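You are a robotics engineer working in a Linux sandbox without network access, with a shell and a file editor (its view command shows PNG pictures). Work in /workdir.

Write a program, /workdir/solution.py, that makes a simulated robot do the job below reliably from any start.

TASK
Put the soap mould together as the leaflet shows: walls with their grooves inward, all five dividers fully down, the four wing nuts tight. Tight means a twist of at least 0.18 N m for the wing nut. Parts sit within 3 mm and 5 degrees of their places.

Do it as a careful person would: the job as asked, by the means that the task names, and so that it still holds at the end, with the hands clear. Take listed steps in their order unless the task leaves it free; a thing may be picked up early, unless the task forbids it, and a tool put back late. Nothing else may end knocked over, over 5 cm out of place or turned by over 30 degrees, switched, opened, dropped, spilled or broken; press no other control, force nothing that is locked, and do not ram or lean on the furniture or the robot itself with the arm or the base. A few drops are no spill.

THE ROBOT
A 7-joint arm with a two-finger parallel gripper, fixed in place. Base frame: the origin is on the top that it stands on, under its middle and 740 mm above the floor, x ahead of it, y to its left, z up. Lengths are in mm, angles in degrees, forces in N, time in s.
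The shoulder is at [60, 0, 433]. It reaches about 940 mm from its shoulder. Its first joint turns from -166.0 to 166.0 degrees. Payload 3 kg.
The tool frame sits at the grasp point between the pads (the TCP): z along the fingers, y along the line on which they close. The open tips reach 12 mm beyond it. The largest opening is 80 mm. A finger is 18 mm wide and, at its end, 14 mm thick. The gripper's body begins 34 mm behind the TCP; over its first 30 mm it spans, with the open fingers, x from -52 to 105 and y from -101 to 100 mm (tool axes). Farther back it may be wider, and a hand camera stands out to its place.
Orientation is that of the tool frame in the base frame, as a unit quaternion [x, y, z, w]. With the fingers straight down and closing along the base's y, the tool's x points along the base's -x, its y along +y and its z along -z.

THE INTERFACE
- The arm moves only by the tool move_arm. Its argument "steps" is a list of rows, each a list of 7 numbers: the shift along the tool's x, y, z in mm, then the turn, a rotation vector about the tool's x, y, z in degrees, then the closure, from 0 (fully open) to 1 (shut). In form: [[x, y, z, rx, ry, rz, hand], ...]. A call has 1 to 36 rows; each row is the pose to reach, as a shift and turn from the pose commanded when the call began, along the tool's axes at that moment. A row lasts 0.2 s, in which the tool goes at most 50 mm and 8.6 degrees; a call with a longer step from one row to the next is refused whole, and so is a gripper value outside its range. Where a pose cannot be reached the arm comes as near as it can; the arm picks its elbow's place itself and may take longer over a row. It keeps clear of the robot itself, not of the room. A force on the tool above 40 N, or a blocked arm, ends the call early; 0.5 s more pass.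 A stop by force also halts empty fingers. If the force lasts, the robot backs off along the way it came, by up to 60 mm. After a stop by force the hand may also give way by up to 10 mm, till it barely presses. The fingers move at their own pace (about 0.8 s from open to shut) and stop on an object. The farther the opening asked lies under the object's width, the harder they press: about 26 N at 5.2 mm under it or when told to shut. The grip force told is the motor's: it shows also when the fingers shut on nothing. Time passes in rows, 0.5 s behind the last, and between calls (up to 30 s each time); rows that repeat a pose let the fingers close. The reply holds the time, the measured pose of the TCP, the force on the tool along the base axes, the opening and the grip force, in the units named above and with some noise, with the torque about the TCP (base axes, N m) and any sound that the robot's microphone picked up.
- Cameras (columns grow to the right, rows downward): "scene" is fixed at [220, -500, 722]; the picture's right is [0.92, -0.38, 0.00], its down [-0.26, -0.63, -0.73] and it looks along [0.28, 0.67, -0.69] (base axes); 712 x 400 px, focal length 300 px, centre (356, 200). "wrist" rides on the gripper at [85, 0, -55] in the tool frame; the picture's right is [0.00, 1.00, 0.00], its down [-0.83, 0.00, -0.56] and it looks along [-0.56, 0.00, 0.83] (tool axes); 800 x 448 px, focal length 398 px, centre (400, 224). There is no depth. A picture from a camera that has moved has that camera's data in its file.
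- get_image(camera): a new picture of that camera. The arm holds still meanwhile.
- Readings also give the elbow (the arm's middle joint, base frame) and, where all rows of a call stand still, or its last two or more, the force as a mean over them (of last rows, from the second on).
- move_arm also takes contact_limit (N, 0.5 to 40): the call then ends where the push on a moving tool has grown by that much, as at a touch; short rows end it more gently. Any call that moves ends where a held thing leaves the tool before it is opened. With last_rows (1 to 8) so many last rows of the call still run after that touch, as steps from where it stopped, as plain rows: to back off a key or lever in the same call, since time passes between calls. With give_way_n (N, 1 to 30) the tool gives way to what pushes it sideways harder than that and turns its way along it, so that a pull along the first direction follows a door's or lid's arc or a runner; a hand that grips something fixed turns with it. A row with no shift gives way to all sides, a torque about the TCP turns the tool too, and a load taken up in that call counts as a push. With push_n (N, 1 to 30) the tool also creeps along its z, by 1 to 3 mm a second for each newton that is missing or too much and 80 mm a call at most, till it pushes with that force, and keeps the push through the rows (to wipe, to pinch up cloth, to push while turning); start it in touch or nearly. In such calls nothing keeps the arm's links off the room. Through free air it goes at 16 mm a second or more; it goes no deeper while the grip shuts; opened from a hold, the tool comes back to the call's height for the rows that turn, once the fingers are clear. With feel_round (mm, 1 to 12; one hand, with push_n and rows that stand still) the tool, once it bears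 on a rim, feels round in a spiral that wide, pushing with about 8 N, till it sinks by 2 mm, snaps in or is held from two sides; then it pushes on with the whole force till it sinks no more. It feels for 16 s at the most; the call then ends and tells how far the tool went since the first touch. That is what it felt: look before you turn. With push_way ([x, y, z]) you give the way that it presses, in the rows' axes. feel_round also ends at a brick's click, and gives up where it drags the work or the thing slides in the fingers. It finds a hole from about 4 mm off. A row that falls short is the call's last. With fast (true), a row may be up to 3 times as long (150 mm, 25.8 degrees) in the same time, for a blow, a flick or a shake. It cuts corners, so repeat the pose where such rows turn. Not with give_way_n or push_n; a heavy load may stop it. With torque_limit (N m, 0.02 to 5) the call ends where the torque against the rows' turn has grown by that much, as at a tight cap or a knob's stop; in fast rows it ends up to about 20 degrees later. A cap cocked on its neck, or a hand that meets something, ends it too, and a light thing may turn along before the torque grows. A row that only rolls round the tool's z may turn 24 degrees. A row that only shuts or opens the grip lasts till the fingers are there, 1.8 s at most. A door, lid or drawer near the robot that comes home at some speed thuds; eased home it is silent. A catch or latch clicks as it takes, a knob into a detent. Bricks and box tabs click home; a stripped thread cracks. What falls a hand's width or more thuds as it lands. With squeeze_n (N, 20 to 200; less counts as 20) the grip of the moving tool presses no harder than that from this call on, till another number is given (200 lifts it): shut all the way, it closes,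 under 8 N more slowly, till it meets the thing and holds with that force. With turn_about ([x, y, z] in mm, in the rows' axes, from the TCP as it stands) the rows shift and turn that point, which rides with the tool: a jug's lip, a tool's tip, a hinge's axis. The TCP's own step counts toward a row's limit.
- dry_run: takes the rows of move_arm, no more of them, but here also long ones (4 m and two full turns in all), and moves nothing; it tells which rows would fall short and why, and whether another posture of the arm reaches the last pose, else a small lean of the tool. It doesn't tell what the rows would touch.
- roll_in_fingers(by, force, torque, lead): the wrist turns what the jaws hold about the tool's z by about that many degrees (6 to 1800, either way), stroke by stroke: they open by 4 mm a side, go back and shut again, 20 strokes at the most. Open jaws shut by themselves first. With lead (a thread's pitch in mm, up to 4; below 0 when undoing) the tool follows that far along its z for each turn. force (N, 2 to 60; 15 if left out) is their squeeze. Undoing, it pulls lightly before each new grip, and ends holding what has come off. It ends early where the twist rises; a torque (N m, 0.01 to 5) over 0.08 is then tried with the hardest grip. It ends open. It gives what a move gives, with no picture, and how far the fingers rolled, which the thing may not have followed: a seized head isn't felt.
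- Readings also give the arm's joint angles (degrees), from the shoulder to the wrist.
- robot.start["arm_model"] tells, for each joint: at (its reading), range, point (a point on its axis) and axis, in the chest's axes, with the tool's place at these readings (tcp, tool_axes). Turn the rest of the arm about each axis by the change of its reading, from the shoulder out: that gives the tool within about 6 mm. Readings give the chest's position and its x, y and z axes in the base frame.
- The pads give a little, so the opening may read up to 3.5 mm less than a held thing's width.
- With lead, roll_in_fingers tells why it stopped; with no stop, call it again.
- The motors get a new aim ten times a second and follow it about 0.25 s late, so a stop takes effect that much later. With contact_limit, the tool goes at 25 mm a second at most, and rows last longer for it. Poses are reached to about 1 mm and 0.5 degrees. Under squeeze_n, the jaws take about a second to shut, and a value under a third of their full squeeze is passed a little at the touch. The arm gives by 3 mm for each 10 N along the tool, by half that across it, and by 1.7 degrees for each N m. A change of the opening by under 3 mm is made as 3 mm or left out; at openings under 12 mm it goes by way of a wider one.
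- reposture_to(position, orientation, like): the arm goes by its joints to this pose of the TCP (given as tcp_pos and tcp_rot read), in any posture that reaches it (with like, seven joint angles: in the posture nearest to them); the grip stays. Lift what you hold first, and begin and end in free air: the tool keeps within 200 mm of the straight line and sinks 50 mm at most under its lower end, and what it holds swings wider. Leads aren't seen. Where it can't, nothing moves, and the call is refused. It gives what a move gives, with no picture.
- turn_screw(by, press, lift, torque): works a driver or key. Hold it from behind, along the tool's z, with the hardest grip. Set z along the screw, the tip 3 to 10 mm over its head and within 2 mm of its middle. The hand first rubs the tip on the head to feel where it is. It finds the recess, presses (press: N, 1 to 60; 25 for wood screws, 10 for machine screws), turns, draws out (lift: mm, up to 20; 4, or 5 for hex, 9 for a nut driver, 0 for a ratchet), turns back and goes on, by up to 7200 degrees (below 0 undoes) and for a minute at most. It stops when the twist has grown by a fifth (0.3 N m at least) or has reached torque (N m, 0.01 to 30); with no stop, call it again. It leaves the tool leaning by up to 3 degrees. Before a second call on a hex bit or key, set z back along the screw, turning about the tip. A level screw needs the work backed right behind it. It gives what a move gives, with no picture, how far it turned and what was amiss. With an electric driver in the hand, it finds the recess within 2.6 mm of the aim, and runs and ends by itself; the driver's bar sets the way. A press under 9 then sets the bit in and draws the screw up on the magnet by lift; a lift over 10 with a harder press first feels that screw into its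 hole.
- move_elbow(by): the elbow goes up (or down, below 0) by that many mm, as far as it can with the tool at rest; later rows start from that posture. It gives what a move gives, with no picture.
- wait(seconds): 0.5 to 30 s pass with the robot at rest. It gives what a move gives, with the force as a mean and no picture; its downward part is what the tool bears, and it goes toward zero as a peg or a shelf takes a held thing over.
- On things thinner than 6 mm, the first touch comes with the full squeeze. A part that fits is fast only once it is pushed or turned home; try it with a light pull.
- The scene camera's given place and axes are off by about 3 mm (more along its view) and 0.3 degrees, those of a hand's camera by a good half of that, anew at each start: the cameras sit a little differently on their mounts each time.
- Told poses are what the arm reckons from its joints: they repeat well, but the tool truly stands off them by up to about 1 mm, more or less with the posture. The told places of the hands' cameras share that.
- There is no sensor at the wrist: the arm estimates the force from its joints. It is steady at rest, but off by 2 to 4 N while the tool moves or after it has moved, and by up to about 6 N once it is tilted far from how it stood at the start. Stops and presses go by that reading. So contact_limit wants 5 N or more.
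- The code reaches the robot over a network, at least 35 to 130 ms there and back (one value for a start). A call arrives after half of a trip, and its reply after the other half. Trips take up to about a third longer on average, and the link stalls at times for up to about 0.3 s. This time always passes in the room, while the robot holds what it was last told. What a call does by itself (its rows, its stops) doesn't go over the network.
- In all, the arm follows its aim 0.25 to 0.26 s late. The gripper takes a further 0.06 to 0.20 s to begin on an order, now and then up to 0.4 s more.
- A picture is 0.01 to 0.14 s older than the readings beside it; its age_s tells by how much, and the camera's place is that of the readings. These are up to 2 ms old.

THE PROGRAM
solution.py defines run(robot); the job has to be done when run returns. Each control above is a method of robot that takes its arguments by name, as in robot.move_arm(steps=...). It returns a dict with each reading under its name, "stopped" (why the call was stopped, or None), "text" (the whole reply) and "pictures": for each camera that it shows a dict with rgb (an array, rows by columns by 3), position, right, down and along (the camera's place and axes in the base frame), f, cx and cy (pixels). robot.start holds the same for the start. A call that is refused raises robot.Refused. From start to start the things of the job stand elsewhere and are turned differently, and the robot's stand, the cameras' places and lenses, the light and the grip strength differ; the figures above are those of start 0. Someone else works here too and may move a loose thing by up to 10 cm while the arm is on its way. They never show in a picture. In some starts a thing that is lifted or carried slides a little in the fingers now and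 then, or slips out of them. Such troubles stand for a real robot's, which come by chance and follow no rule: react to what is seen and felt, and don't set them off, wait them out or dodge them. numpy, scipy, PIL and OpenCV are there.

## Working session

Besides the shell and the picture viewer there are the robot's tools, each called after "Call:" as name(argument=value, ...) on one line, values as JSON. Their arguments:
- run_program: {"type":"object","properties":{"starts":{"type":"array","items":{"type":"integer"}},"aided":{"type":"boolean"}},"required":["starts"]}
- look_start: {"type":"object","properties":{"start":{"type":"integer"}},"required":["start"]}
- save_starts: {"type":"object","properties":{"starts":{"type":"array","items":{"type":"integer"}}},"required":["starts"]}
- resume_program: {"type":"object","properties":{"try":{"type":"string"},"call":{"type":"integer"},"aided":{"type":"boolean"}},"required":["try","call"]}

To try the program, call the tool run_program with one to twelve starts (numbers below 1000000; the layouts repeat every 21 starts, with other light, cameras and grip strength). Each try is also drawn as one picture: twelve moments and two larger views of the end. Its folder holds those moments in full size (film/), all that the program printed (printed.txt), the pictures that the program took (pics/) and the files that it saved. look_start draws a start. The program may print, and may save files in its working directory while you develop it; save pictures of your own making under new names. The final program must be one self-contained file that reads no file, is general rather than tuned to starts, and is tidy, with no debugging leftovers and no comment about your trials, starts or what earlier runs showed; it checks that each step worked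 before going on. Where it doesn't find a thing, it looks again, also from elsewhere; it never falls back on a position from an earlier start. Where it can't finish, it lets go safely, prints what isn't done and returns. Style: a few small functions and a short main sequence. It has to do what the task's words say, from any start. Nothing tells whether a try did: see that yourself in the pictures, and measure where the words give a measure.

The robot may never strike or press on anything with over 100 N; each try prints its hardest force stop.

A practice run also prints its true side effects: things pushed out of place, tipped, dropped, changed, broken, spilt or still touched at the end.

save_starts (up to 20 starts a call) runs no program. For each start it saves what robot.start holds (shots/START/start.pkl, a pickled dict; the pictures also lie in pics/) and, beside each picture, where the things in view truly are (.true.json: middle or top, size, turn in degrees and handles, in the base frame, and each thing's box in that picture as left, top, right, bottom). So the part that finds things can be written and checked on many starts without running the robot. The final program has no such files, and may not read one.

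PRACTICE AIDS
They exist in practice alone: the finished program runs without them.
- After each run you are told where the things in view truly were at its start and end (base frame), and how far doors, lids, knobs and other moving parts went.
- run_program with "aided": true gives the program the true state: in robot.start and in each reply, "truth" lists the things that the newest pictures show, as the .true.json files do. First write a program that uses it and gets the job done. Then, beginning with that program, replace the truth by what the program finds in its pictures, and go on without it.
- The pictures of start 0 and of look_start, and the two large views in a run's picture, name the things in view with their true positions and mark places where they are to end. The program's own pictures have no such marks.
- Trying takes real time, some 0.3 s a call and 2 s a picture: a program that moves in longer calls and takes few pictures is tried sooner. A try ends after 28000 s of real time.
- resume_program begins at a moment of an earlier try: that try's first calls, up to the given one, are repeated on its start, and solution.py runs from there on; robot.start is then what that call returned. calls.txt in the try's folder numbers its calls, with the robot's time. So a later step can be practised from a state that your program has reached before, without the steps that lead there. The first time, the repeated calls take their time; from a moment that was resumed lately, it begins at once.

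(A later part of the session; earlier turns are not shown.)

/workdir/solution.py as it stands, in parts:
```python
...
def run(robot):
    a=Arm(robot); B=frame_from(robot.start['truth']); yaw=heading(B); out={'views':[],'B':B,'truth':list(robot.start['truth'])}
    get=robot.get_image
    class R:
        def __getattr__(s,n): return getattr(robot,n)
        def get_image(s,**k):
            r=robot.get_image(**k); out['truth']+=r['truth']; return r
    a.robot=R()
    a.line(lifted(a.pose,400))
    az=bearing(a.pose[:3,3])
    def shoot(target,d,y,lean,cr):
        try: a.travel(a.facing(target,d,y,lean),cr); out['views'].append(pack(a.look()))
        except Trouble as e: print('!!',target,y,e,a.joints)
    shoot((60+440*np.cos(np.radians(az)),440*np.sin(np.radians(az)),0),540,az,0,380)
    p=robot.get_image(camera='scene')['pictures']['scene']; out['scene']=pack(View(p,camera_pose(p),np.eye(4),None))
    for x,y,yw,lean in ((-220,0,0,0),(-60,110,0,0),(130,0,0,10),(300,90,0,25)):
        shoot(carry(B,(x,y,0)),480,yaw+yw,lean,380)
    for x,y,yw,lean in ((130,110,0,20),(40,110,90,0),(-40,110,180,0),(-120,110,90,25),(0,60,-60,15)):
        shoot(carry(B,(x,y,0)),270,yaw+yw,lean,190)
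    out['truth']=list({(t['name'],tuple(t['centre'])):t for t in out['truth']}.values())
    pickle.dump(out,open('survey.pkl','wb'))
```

View /workdir/pics/a.png

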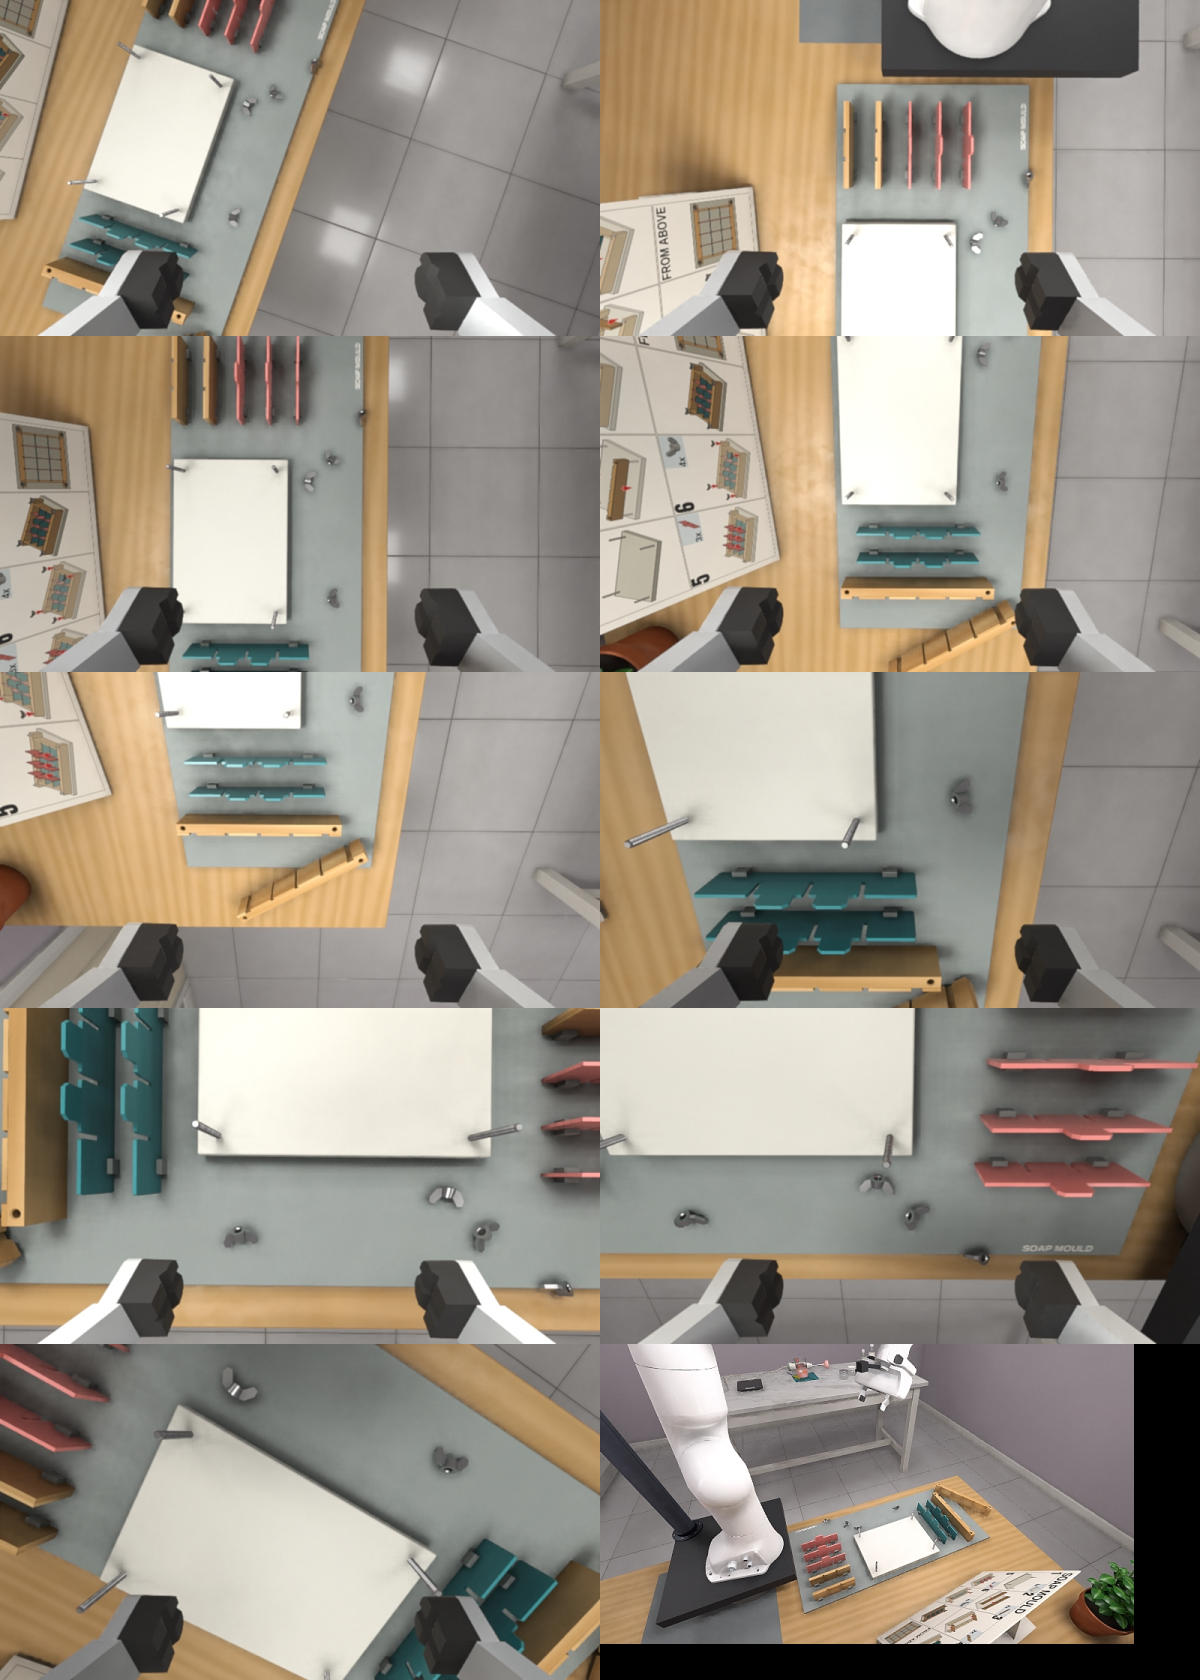

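```bash
cd /workdir && sed -i 's/((130,110,0,20),(40,110,90,0),(-40,110,180,0),(-120,110,90,25),(0,60,-60,15))/((150,120,0,20),(60,100,180,15),(20,120,90,0),(-120,120,90,25),(-60,90,-60,10))/' solution.py
```

```text
(no output)
```

Call:
run_program(starts=[0,1,2,3,4,5,6,7,8,9,10], aided=true)

```text
start 0: the program ran to its end; ended at 34 s after 26 calls; force stops 0; side effects: none; picture: runs/013_start0/film.png
truly, at the start (base frame, mm): long wall middle [874.0, -16.0, 29.0], turned 123.0 degrees; end wall middle [245.0, -137.0, 31.0], turned -180.0 degrees; long wall middle [770.0, -75.0, 31.0], turned -90.0 degrees; end wall middle [245.0, -185.0, 31.0], turned -180.0 degrees; long divider middle [718.0, -75.0, 39.0], turned -90.0 degrees; long divider middle [673.0, -75.0, 39.0], turned -90.0 degrees; cross divider middle [245.0, -89.0, 39.0], turned 180.0 degrees; cross divider middle [245.0, -44.0, 39.0], turned -180.0 degrees; cross divider middle [245.0, 1.0, 39.0], turned -180.0 degrees; wing nut middle [402.0, 22.0, 14.0], turned 172.0 degrees; wing nut middle [365.0, 58.0, 13.0], turned -124.0 degrees; wing nut middle [595.0, 63.0, 13.0], turned -171.0 degrees; soap mould board middle [500.0, -50.0, 10.0], turned -180.0 degrees; mould base middle [500.0, -105.0, 48.0], turned -180.0 degrees
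truly, at the end (base frame, mm): long wall middle [874.0, -16.0, 29.0], turned 123.0 degrees; end wall middle [245.0, -137.0, 31.0], turned -180.0 degrees; long wall middle [770.0, -75.0, 31.0], turned -90.0 degrees; end wall middle [245.0, -185.0, 31.0], turned -180.0 degrees; long divider middle [718.0, -75.0, 39.0], turned -90.0 degrees; long divider middle [673.0, -75.0, 39.0], turned -90.0 degrees; cross divider middle [245.0, -89.0, 39.0], turned 180.0 degrees; cross divider middle [245.0, -44.0, 39.0], turned -180.0 degrees; cross divider middle [245.0, 1.0, 39.0], turned -180.0 degrees; wing nut middle [402.0, 22.0, 14.0], turned 172.0 degrees; wing nut middle [365.0, 58.0, 13.0], turned -124.0 degrees; wing nut middle [595.0, 63.0, 13.0], turned -171.0 degrees; soap mould board middle [500.0, -50.0, 10.0], turned -180.0 degrees; mould base middle [500.0, -105.0, 48.0], turned -180.0 degrees; leaflet middle [531.0, -426.0, 133.0], turned -175.0 degrees
repost [ -17.4   16.6    9.7  144.4  -39.2   -0.1 -149.4] [   0.14   15.66    0.01  146.98    4.47   -1.82 -184.39]
repost [ 50.7  19.6 -35.  136.9 -32.9  42.4 -46. ] [ 15.33  16.26   0.   135.69 -46.14  48.69 -37.23]

start 1: the program ran to its end; ended at 34 s after 25 calls; force stops 0; side effects: none; picture: runs/013_start1/film.png
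truly, at the start (base frame, mm): long wall middle [750.0, -429.0, 31.0], turned 36.0 degrees; end wall middle [324.0, -22.0, 31.0], turned 135.0 degrees; long wall middle [739.0, -350.0, 31.0], turned -135.0 degrees; end wall middle [290.0, -56.0, 31.0], turned 135.0 degrees; long divider middle [702.0, -313.0, 39.0], turned -135.0 degrees; long divider middle [670.0, -281.0, 39.0], turned -135.0 degrees; cross divider middle [358.0, 11.0, 39.0], turned 135.0 degrees; cross divider middle [390.0, 43.0, 39.0], turned 135.0 degrees; cross divider middle [421.0, 75.0, 39.0], turned 135.0 degrees; wing nut middle [787.0, -166.0, 14.0], turned -76.0 degrees; wing nut middle [806.0, -223.0, 14.0], turned 138.0 degrees; wing nut middle [624.0, -46.0, 13.0], turned -74.0 degrees; leaflet middle [295.0, -365.0, 133.0], turned 124.0 degrees; mould base middle [527.0, -180.0, 48.0], turned 135.0 degrees; soap mould board middle [566.0, -141.0, 10.0], turned 135.0 degrees
truly, at the end (base frame, mm): long wall middle [750.0, -429.0, 31.0], turned 36.0 degrees; end wall middle [324.0, -22.0, 31.0], turned 135.0 degrees; long wall middle [739.0, -350.0, 31.0], turned -135.0 degrees; end wall middle [290.0, -56.0, 31.0], turned 135.0 degrees; long divider middle [702.0, -313.0, 39.0], turned -135.0 degrees; long divider middle [670.0, -281.0, 39.0], turned -135.0 degrees; cross divider middle [358.0, 11.0, 39.0], turned 135.0 degrees; cross divider middle [390.0, 43.0, 39.0], turned 135.0 degrees; cross divider middle [421.0, 75.0, 39.0], turned 135.0 degrees; wing nut middle [787.0, -166.0, 14.0], turned -76.0 degrees; wing nut middle [806.0, -223.0, 14.0], turned 138.0 degrees; wing nut middle [749.0, -101.0, 12.0], turned 94.0 degrees; wing nut middle [624.0, -46.0, 13.0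], turned -74.0 degrees; soap mould board middle [566.0, -141.0, 10.0], turned 135.0 degrees; mould base middle [527.0, -180.0, 48.0], turned 135.0 degrees; leaflet middle [295.0, -365.0, 133.0], turned 124.0 degrees
repost [ -46.1   30.4   29.7  121.4  -61.1   25.  -102.1] [ -16.68   25.97    0.    124.46  -36.37   15.29 -117.52]

start 2: the program ran to its end; ended at 36 s after 26 calls; force stops 0; side effects: none; picture: runs/013_start2/film.png
truly, at the start (base frame, mm): long wall middle [900.0, 5.0, 13.0], turned 79.0 degrees; end wall middle [245.0, -137.0, 31.0], turned 180.0 degrees; long wall middle [776.0, -34.0, 31.0], turned -83.0 degrees; end wall middle [245.0, -185.0, 31.0], turned 180.0 degrees; long divider middle [718.0, -75.0, 39.0], turned -90.0 degrees; long divider middle [673.0, -75.0, 39.0], turned -90.0 degrees; cross divider middle [245.0, -89.0, 39.0], turned 180.0 degrees; cross divider middle [245.0, -44.0, 39.0], turned 180.0 degrees; cross divider middle [245.0, 1.0, 39.0], turned 180.0 degrees; wing nut middle [510.0, 75.0, 14.0], turned 83.0 degrees; wing nut middle [707.0, 71.0, 13.0], turned -121.0 degrees; wing nut middle [640.0, 77.0, 13.0], turned 102.0 degrees; wing nut middle [439.0, 34.0, 13.0], turned -115.0 degrees; soap mould board middle [500.0, -50.0, 10.0], turned 180.0 degrees; mould base middle [500.0, -105.0, 48.0], turned 180.0 degrees
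truly, at the end (base frame, mm): long wall middle [900.0, 5.0, 13.0], turned 79.0 degrees; end wall middle [245.0, -137.0, 31.0], turned 180.0 degrees; long wall middle [776.0, -34.0, 31.0], turned -83.0 degrees; end wall middle [245.0, -185.0, 31.0], turned 180.0 degrees; long divider middle [718.0, -75.0, 39.0], turned -90.0 degrees; long divider middle [673.0, -75.0, 39.0], turned -90.0 degrees; cross divider middle [245.0, -89.0, 39.0], turned 180.0 degrees; cross divider middle [245.0, -44.0, 39.0], turned 180.0 degrees; cross divider middle [245.0, 1.0, 39.0], turned 180.0 degrees; wing nut middle [510.0, 75.0, 14.0], turned 83.0 degrees; wing nut middle [707.0, 71.0, 13.0], turned -121.0 degrees; wing nut middle [640.0, 77.0, 13.0], turned 102.0 degrees; wing nut middle [439.0, 34.0, 13.0], turned -115.0 degrees; soap mould board middle [500.0, -50.0, 10.0], turned 180.0 degrees; mould base middle [500.0, -105.0, 48.0], turned 180.0 degrees; leaflet middle [503.0, -412.0, 133.0], turned -178.0 degrees
repost [ -18.5   16.6   10.7  144.8  -39.6   -0.3 -149.3] [  -0.25   15.49    0.01  147.45    0.82   -2.15 -181.09]
repost [ 46.6  19.3 -30.6 136.1 -34.9  43.8 -44.6] [ 15.54  16.65   0.   135.21 -45.93  48.87 -37.22]

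start 3: the program ran to its end; ended at 32 s after 24 calls; force stops 0; side effects: none; picture: runs/013_start3/film.png
truly, at the start (base frame, mm): long wall middle [789.0, -449.0, 29.0], turned 83.0 degrees; end wall middle [289.0, -58.0, 31.0], turned 135.0 degrees; long wall middle [636.0, -442.0, 31.0], turned -135.0 degrees; end wall middle [255.0, -92.0, 31.0], turned 135.0 degrees; long divider middle [667.0, -348.0, 39.0], turned -135.0 degrees; long divider middle [635.0, -317.0, 39.0], turned -135.0 degrees; cross divider middle [322.0, -24.0, 39.0], turned 135.0 degrees; cross divider middle [354.0, 8.0, 39.0], turned 135.0 degrees; cross divider middle [386.0, 40.0, 39.0], turned 135.0 degrees; wing nut middle [702.0, -210.0, 14.0], turned 179.0 degrees; wing nut middle [718.0, -118.0, 6.0], turned 28.0 degrees; wing nut middle [504.0, -70.0, 13.0], turned -42.0 degrees; wing nut middle [769.0, -282.0, 13.0], turned -119.0 degrees; mould base middle [492.0, -215.0, 48.0], turned 135.0 degrees; soap mould board middle [530.0, -177.0, 10.0], turned 135.0 degrees; leaflet middle [277.0, -438.0, 133.0], turned 126.0 degrees
truly, at the end (base frame, mm): long wall middle [789.0, -449.0, 29.0], turned 83.0 degrees; end wall middle [289.0, -58.0, 31.0], turned 135.0 degrees; long wall middle [636.0, -442.0, 31.0], turned -135.0 degrees; end wall middle [255.0, -92.0, 31.0], turned 135.0 degrees; long divider middle [667.0, -348.0, 39.0], turned -135.0 degrees; long divider middle [635.0, -317.0, 39.0], turned -135.0 degrees; cross divider middle [322.0, -24.0, 39.0], turned 135.0 degrees; cross divider middle [354.0, 8.0, 39.0], turned 135.0 degrees; cross divider middle [386.0, 40.0, 39.0], turned 135.0 degrees; wing nut middle [702.0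, -210.0, 14.0], turned 179.0 degrees; wing nut middle [718.0, -118.0, 6.0], turned 28.0 degrees; wing nut middle [504.0, -70.0, 13.0], turned -42.0 degrees; wing nut middle [769.0, -282.0, 13.0], turned -119.0 degrees; soap mould board middle [530.0, -177.0, 10.0], turned 135.0 degrees; mould base middle [492.0, -215.0, 48.0], turned 135.0 degrees; leaflet middle [277.0, -438.0, 133.0], turned 126.0 degrees

start 4: the program ran to its end; ended at 37 s after 26 calls; force stops 0; side effects: none; picture: runs/013_start4/film.png
truly, at the start (base frame, mm): long wall middle [699.0, 568.0, 31.0], turned -23.0 degrees; end wall middle [341.0, 76.0, 31.0], turned -135.0 degrees; long wall middle [668.0, 491.0, 31.0], turned -45.0 degrees; end wall middle [375.0, 42.0, 31.0], turned -135.0 degrees; long divider middle [632.0, 455.0, 39.0], turned -45.0 degrees; long divider middle [600.0, 423.0, 39.0], turned -45.0 degrees; cross divider middle [307.0, 110.0, 39.0], turned -135.0 degrees; cross divider middle [275.0, 142.0, 39.0], turned -135.0 degrees; cross divider middle [243.0, 174.0, 39.0], turned -135.0 degrees; wing nut middle [518.0, 552.0, 14.0], turned 110.0 degrees; wing nut middle [424.0, 451.0, 14.0], turned -58.0 degrees; wing nut middle [332.0, 300.0, 13.0], turned 60.0 degrees; wing nut middle [373.0, 421.0, 13.0], turned 17.0 degrees; soap mould board middle [460.0, 318.0, 10.0], turned -135.0 degrees; mould base middle [499.0, 279.0, 48.0], turned -135.0 degrees
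truly, at the end (base frame, mm): long wall middle [699.0, 568.0, 31.0], turned -23.0 degrees; end wall middle [341.0, 76.0, 31.0], turned -135.0 degrees; long wall middle [668.0, 491.0, 31.0], turned -45.0 degrees; end wall middle [375.0, 42.0, 31.0], turned -135.0 degrees; long divider middle [632.0, 455.0, 39.0], turned -45.0 degrees; long divider middle [600.0, 423.0, 39.0], turned -45.0 degrees; cross divider middle [307.0, 110.0, 39.0], turned -135.0 degrees; cross divider middle [275.0, 142.0, 39.0], turned -135.0 degrees; cross divider middle [243.0, 174.0, 39.0], turned -135.0 degrees; wing nut middle [518.0, 552.0, 14.0], turned 110.0 degrees; wing nut middle [424.0, 451.0, 14.0], turned -58.0 degrees; wing nut middle [332.0, 300.0, 13.0], turned 60.0 degrees; wing nut middle [373.0, 421.0, 13.0], turned 17.0 degrees; soap mould board middle [460.0, 318.0, 10.0], turned -135.0 degrees; mould base middle [499.0, 279.0, 48.0], turned -135.0 degrees; leaflet middle [671.0, 46.0, 133.0], turned -150.0 degrees
repost [  23.4   24.    15.4  132.5  -32.6    6.3 -156.7] [  44.1    22.52    0.01  134.17    3.6     4.13 -184.31]
repost [ 97.   29.9 -39.5 125.8 -22.   41.6 -56.7] [ 58.08  23.8    0.   123.49 -44.66  51.14 -42.38]

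start 5: the program ran to its end; ended at 35 s after 26 calls; force stops 0; side effects: none; picture: runs/013_start5/film.png
truly, at the start (base frame, mm): long wall middle [909.0, -79.0, 31.0], turned 71.0 degrees; end wall middle [295.0, -87.0, 31.0], turned 180.0 degrees; long wall middle [820.0, -25.0, 31.0], turned -90.0 degrees; end wall middle [295.0, -135.0, 31.0], turned 180.0 degrees; long divider middle [768.0, -25.0, 39.0], turned -90.0 degrees; long divider middle [723.0, -25.0, 39.0], turned -90.0 degrees; cross divider middle [295.0, -39.0, 39.0], turned 180.0 degrees; cross divider middle [295.0, 6.0, 39.0], turned -180.0 degrees; cross divider middle [295.0, 51.0, 39.0], turned -180.0 degrees; wing nut middle [714.0, 139.0, 14.0], turned 131.0 degrees; wing nut middle [652.0, 108.0, 14.0], turned 75.0 degrees; wing nut middle [555.0, 110.0, 13.0], turned 92.0 degrees; wing nut middle [419.0, 103.0, 13.0], turned -52.0 degrees; soap mould board middle [550.0, 0.0, 10.0], turned -180.0 degrees; mould base middle [550.0, -55.0, 48.0], turned 180.0 degrees
truly, at the end (base frame, mm): long wall middle [909.0, -79.0, 31.0], turned 71.0 degrees; end wall middle [295.0, -87.0, 31.0], turned 180.0 degrees; long wall middle [820.0, -25.0, 31.0], turned -90.0 degrees; end wall middle [295.0, -135.0, 31.0], turned 180.0 degrees; long divider middle [768.0, -25.0, 39.0], turned -90.0 degrees; long divider middle [723.0, -25.0, 39.0], turned -90.0 degrees; cross divider middle [295.0, -39.0, 39.0], turned 180.0 degrees; cross divider middle [295.0, 6.0, 39.0], turned -180.0 degrees; cross divider middle [295.0, 51.0, 39.0], turned -180.0 degrees; wing nut middle [714.0, 139.0, 14.0], turned 131.0 degrees; wing nut middle [652.0, 108.0, 14.0],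 turned 75.0 degrees; wing nut middle [555.0, 110.0, 13.0], turned 92.0 degrees; wing nut middle [419.0, 103.0, 13.0], turned -52.0 degrees; soap mould board middle [550.0, 0.0, 10.0], turned -180.0 degrees; mould base middle [550.0, -55.0, 48.0], turned 180.0 degrees; leaflet middle [590.0, -373.0, 133.0], turned 172.0 degrees
repost [  -9.9   21.8    9.7  134.8  -36.     5.6 -146.2] [   2.59   20.96   -0.01  136.65  -15.47    3.4  -162.14]
repost [ 44.6  26.2 -25.3 123.9 -28.6  48.8 -47.6] [ 19.74  23.88   0.   122.91 -40.72  53.99 -39.69]

start 6: the program ran to its end; ended at 37 s after 27 calls; force stops 0; side effects: none; picture: runs/013_start6/film.png
truly, at the start (base frame, mm): long wall middle [909.0, -41.0, 31.0], turned -73.0 degrees; end wall middle [295.0, -87.0, 31.0], turned 180.0 degrees; long wall middle [820.0, -25.0, 31.0], turned -90.0 degrees; end wall middle [295.0, -135.0, 31.0], turned 180.0 degrees; long divider middle [768.0, -25.0, 39.0], turned -90.0 degrees; long divider middle [723.0, -25.0, 39.0], turned -90.0 degrees; cross divider middle [295.0, -39.0, 39.0], turned 180.0 degrees; cross divider middle [295.0, 6.0, 39.0], turned -180.0 degrees; cross divider middle [295.0, 51.0, 39.0], turned -180.0 degrees; wing nut middle [518.0, 176.0, 6.0], turned 178.0 degrees; wing nut middle [651.0, 134.0, 14.0], turned -56.0 degrees; wing nut middle [428.0, 126.0, 13.0], turned -48.0 degrees; wing nut middle [528.0, 66.0, 13.0], turned 36.0 degrees
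truly, at the end (base frame, mm): long wall middle [909.0, -41.0, 31.0], turned -73.0 degrees; end wall middle [295.0, -87.0, 31.0], turned 180.0 degrees; long wall middle [820.0, -25.0, 31.0], turned -90.0 degrees; end wall middle [295.0, -135.0, 31.0], turned 180.0 degrees; long divider middle [768.0, -25.0, 39.0], turned -90.0 degrees; long divider middle [723.0, -25.0, 39.0], turned -90.0 degrees; cross divider middle [295.0, -39.0, 39.0], turned 180.0 degrees; cross divider middle [295.0, 6.0, 39.0], turned -180.0 degrees; cross divider middle [295.0, 51.0, 39.0], turned -180.0 degrees; wing nut middle [518.0, 176.0, 6.0], turned 178.0 degrees; wing nut middle [651.0, 134.0, 14.0], turned -56.0 degrees; wing nut middle [428.0, 126.0, 13.0], turned -48.0 degrees; wing nut middle [528.0, 66.0, 13.0], turned 36.0 degrees; soap mould board middle [550.0, 0.0, 10.0], turned -180.0 degrees; mould base middle [550.0, -55.0, 48.0], turned 180.0 degrees; leaflet middle [591.0, -343.0, 133.0], turned 165.0 degrees
repost [ 17.7 -18.9 -23.3 138.   -8.7  93.8  -0.2] [ -7.12 -17.34   0.   138.29  -4.09  93.    -6.14]
repost [ -24.5   23.8   22.6  133.1  -51.7    8.9 -134.9] [   2.61   20.79   -0.01  137.16  -14.03    2.99 -163.56]
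repost [ 45.9  26.  -26.5 124.7 -28.3  47.6 -47.1] [ 19.99  23.89   0.   123.1  -40.88  53.84 -39.3 ]

start 7: the program ran to its end; ended at 35 s after 25 calls; force stops 0; side effects: none; picture: runs/013_start7/film.png
truly, at the start (base frame, mm): long wall middle [875.0, 225.0, 31.0], turned -90.0 degrees; end wall middle [295.0, 163.0, 31.0], turned -180.0 degrees; long wall middle [820.0, 225.0, 31.0], turned -90.0 degrees; end wall middle [295.0, 115.0, 31.0], turned -180.0 degrees; long divider middle [768.0, 225.0, 39.0], turned -90.0 degrees; long divider middle [723.0, 225.0, 39.0], turned -90.0 degrees; cross divider middle [295.0, 211.0, 39.0], turned 180.0 degrees; cross divider middle [295.0, 256.0, 39.0], turned -180.0 degrees; cross divider middle [295.0, 301.0, 39.0], turned -180.0 degrees; wing nut middle [483.0, 388.0, 14.0], turned 18.0 degrees; wing nut middle [566.0, 339.0, 14.0], turned 104.0 degrees; wing nut middle [582.0, 407.0, 12.0], turned -115.0 degrees; wing nut middle [549.0, 398.0, 13.0], turned 80.0 degrees
truly, at the end (base frame, mm): long wall middle [875.0, 225.0, 31.0], turned -90.0 degrees; end wall middle [295.0, 163.0, 31.0], turned -180.0 degrees; long wall middle [820.0, 225.0, 31.0], turned -90.0 degrees; end wall middle [295.0, 115.0, 31.0], turned -180.0 degrees; long divider middle [768.0, 225.0, 39.0], turned -90.0 degrees; long divider middle [723.0, 225.0, 39.0], turned -90.0 degrees; cross divider middle [295.0, 211.0, 39.0], turned 180.0 degrees; cross divider middle [295.0, 256.0, 39.0], turned -180.0 degrees; cross divider middle [295.0, 301.0, 39.0], turned -180.0 degrees; wing nut middle [483.0, 388.0, 14.0], turned 18.0 degrees; wing nut middle [566.0, 339.0, 14.0], turned 104.0 degrees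; wing nut middle [582.0, 407.0, 12.0], turned -115.0 degrees; wing nut middle [549.0, 398.0, 13.0], turned 80.0 degrees; soap mould board middle [550.0, 250.0, 10.0], turned -180.0 degrees; mould base middle [550.0, 195.0, 48.0], turned 180.0 degrees; leaflet middle [499.0, -92.0, 133.0], turned -178.0 degrees
repost [ 51.7 -11.7 -25.8 132.1   9.9  89.3  24.9] [ 24.61 -10.46  -0.   131.83  13.5   90.35  20.84]

start 8: the program ran to its end; ended at 35 s after 25 calls; force stops 0; side effects: none; picture: runs/013_start8/film.png
truly, at the start (base frame, mm): long wall middle [853.0, 245.0, 31.0], turned 104.0 degrees; end wall middle [245.0, 163.0, 31.0], turned 180.0 degrees; long wall middle [770.0, 225.0, 31.0], turned -90.0 degrees; end wall middle [245.0, 115.0, 31.0], turned 180.0 degrees; long divider middle [718.0, 225.0, 39.0], turned -90.0 degrees; long divider middle [673.0, 225.0, 39.0], turned -90.0 degrees; cross divider middle [245.0, 211.0, 39.0], turned 180.0 degrees; cross divider middle [245.0, 256.0, 39.0], turned -180.0 degrees; cross divider middle [245.0, 301.0, 39.0], turned -180.0 degrees; wing nut middle [397.0, 369.0, 14.0], turned -162.0 degrees; wing nut middle [600.0, 319.0, 14.0], turned 161.0 degrees; wing nut middle [386.0, 323.0, 13.0], turned 32.0 degrees; wing nut middle [517.0, 391.0, 13.0], turned -177.0 degrees
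truly, at the end (base frame, mm): long wall middle [853.0, 245.0, 31.0], turned 104.0 degrees; end wall middle [245.0, 163.0, 31.0], turned 180.0 degrees; long wall middle [770.0, 225.0, 31.0], turned -90.0 degrees; end wall middle [245.0, 115.0, 31.0], turned 180.0 degrees; long divider middle [718.0, 225.0, 39.0], turned -90.0 degrees; long divider middle [673.0, 225.0, 39.0], turned -90.0 degrees; cross divider middle [245.0, 211.0, 39.0], turned 180.0 degrees; cross divider middle [245.0, 256.0, 39.0], turned -180.0 degrees; cross divider middle [245.0, 301.0, 39.0], turned -180.0 degrees; wing nut middle [397.0, 369.0, 14.0], turned -162.0 degrees; wing nut middle [600.0, 319.0, 14.0], turned 161.0 degrees; wing nut middle [386.0, 323.0, 13.0], turned 32.0 degrees; wing nut middle [517.0, 391.0, 13.0], turned -177.0 degrees; soap mould board middle [500.0, 250.0, 10.0], turned -180.0 degrees; mould base middle [500.0, 195.0, 48.0], turned 180.0 degrees; leaflet middle [507.0, -79.0, 133.0], turned 170.0 degrees
repost [ 36.7  21.8 -23.2  90.8  14.   93.2  10.9] [17.29 20.25 -0.   91.22  7.03 91.79 16.11]

start 9: the program ran to its end; ended at 30 s after 24 calls; force stops 0; side effects: none; picture: runs/013_start9/film.png
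truly, at the start (base frame, mm): long wall middle [825.0, 318.0, 31.0], turned 98.0 degrees; end wall middle [245.0, 163.0, 31.0], turned 180.0 degrees; long wall middle [770.0, 225.0, 31.0], turned -90.0 degrees; end wall middle [245.0, 115.0, 31.0], turned 180.0 degrees; long divider middle [718.0, 225.0, 39.0], turned -90.0 degrees; long divider middle [673.0, 225.0, 39.0], turned -90.0 degrees; cross divider middle [245.0, 211.0, 39.0], turned 180.0 degrees; cross divider middle [245.0, 256.0, 39.0], turned -180.0 degrees; cross divider middle [245.0, 301.0, 39.0], turned -180.0 degrees; wing nut middle [484.0, 418.0, 7.0], turned 10.0 degrees; wing nut middle [360.0, 403.0, 14.0], turned 46.0 degrees; wing nut middle [619.0, 344.0, 13.0], turned 108.0 degrees; wing nut middle [471.0, 331.0, 13.0], turned -115.0 degrees; mould base middle [500.0, 195.0, 48.0], turned 180.0 degrees; soap mould board middle [500.0, 250.0, 10.0], turned -180.0 degrees; leaflet middle [440.0, -87.0, 133.0], turned -179.0 degrees
truly, at the end (base frame, mm): long wall middle [825.0, 318.0, 31.0], turned 98.0 degrees; end wall middle [245.0, 163.0, 31.0], turned 180.0 degrees; long wall middle [770.0, 225.0, 31.0], turned -90.0 degrees; end wall middle [245.0, 115.0, 31.0], turned 180.0 degrees; long divider middle [718.0, 225.0, 39.0], turned -90.0 degrees; long divider middle [673.0, 225.0, 39.0], turned -90.0 degrees; cross divider middle [245.0, 211.0, 39.0], turned 180.0 degrees; cross divider middle [245.0, 256.0, 39.0], turned -180.0 degrees; cross divider middle [245.0, 301.0, 39.0], turned -180.0 degrees; wing nut middle [484.0, 418.0, 7.0], turned 10.0 degrees; wing nut middle [360.0, 403.0, 14.0], turned 46.0 degrees; wing nut middle [619.0, 344.0, 13.0], turned 108.0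 degrees; wing nut middle [471.0, 331.0, 13.0], turned -115.0 degrees; soap mould board middle [500.0, 250.0, 10.0], turned -180.0 degrees; mould base middle [500.0, 195.0, 48.0], turned 180.0 degrees; leaflet middle [440.0, -87.0, 133.0], turned -179.0 degrees

start 10: the program ran to its end; ended at 34 s after 26 calls; force stops 0; side effects: none; picture: runs/013_start10/film.png
truly, at the start (base frame, mm): long wall middle [850.0, 244.0, 31.0], turned -84.0 degrees; end wall middle [245.0, 163.0, 31.0], turned 180.0 degrees; long wall middle [770.0, 225.0, 31.0], turned -90.0 degrees; end wall middle [245.0, 115.0, 31.0], turned 180.0 degrees; long divider middle [718.0, 225.0, 39.0], turned -90.0 degrees; long divider middle [673.0, 225.0, 39.0], turned -90.0 degrees; cross divider middle [245.0, 211.0, 39.0], turned 180.0 degrees; cross divider middle [245.0, 256.0, 39.0], turned -180.0 degrees; cross divider middle [245.0, 301.0, 39.0], turned -180.0 degrees; wing nut middle [463.0, 400.0, 14.0], turned 2.0 degrees; wing nut middle [485.0, 312.0, 14.0], turned 11.0 degrees; wing nut middle [627.0, 380.0, 13.0], turned -46.0 degrees; wing nut middle [563.0, 402.0, 13.0], turned -166.0 degrees; leaflet middle [479.0, -141.0, 133.0], turned 173.0 degrees; mould base middle [500.0, 195.0, 48.0], turned 180.0 degrees; soap mould board middle [500.0, 250.0, 10.0], turned -180.0 degrees
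truly, at the end (base frame, mm): long wall middle [850.0, 244.0, 31.0], turned -84.0 degrees; end wall middle [245.0, 163.0, 31.0], turned 180.0 degrees; long wall middle [770.0, 225.0, 31.0], turned -90.0 degrees; end wall middle [245.0, 115.0, 31.0], turned 180.0 degrees; long divider middle [718.0, 225.0, 39.0], turned -90.0 degrees; long divider middle [673.0, 225.0, 39.0], turned -90.0 degrees; cross divider middle [245.0, 211.0, 39.0], turned 180.0 degrees; cross divider middle [245.0, 256.0, 39.0], turned -180.0 degrees; cross divider middle [245.0, 301.0, 39.0], turned -180.0 degrees; wing nut middle [463.0, 400.0, 14.0], turned 2.0 degrees; wing nut middle [485.0, 312.0, 14.0], turned 11.0 degrees; wing nut middle [627.0, 380.0, 13.0], turned -46.0 degrees; wing nut middle [563.0, 402.0, 13.0], turned -166.0 degrees; soap mould board middle [500.0, 250.0, 10.0], turned -180.0 degrees; mould base middle [500.0, 195.0, 48.0], turned 180.0 degrees; leaflet middle [479.0, -141.0, 133.0], turned 173.0 degrees
repost [ 14.1  10.8 -24.1 101.5   3.  102.9  -2.9] [ -8.14   9.93  -0.   101.5    0.06 102.78   0.07]
repost [   0.4   27.4   27.5  125.3  -60.2   22.8 -101.8] [  27.9    23.81    0.01  128.03  -39.09   14.09 -115.27]
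```

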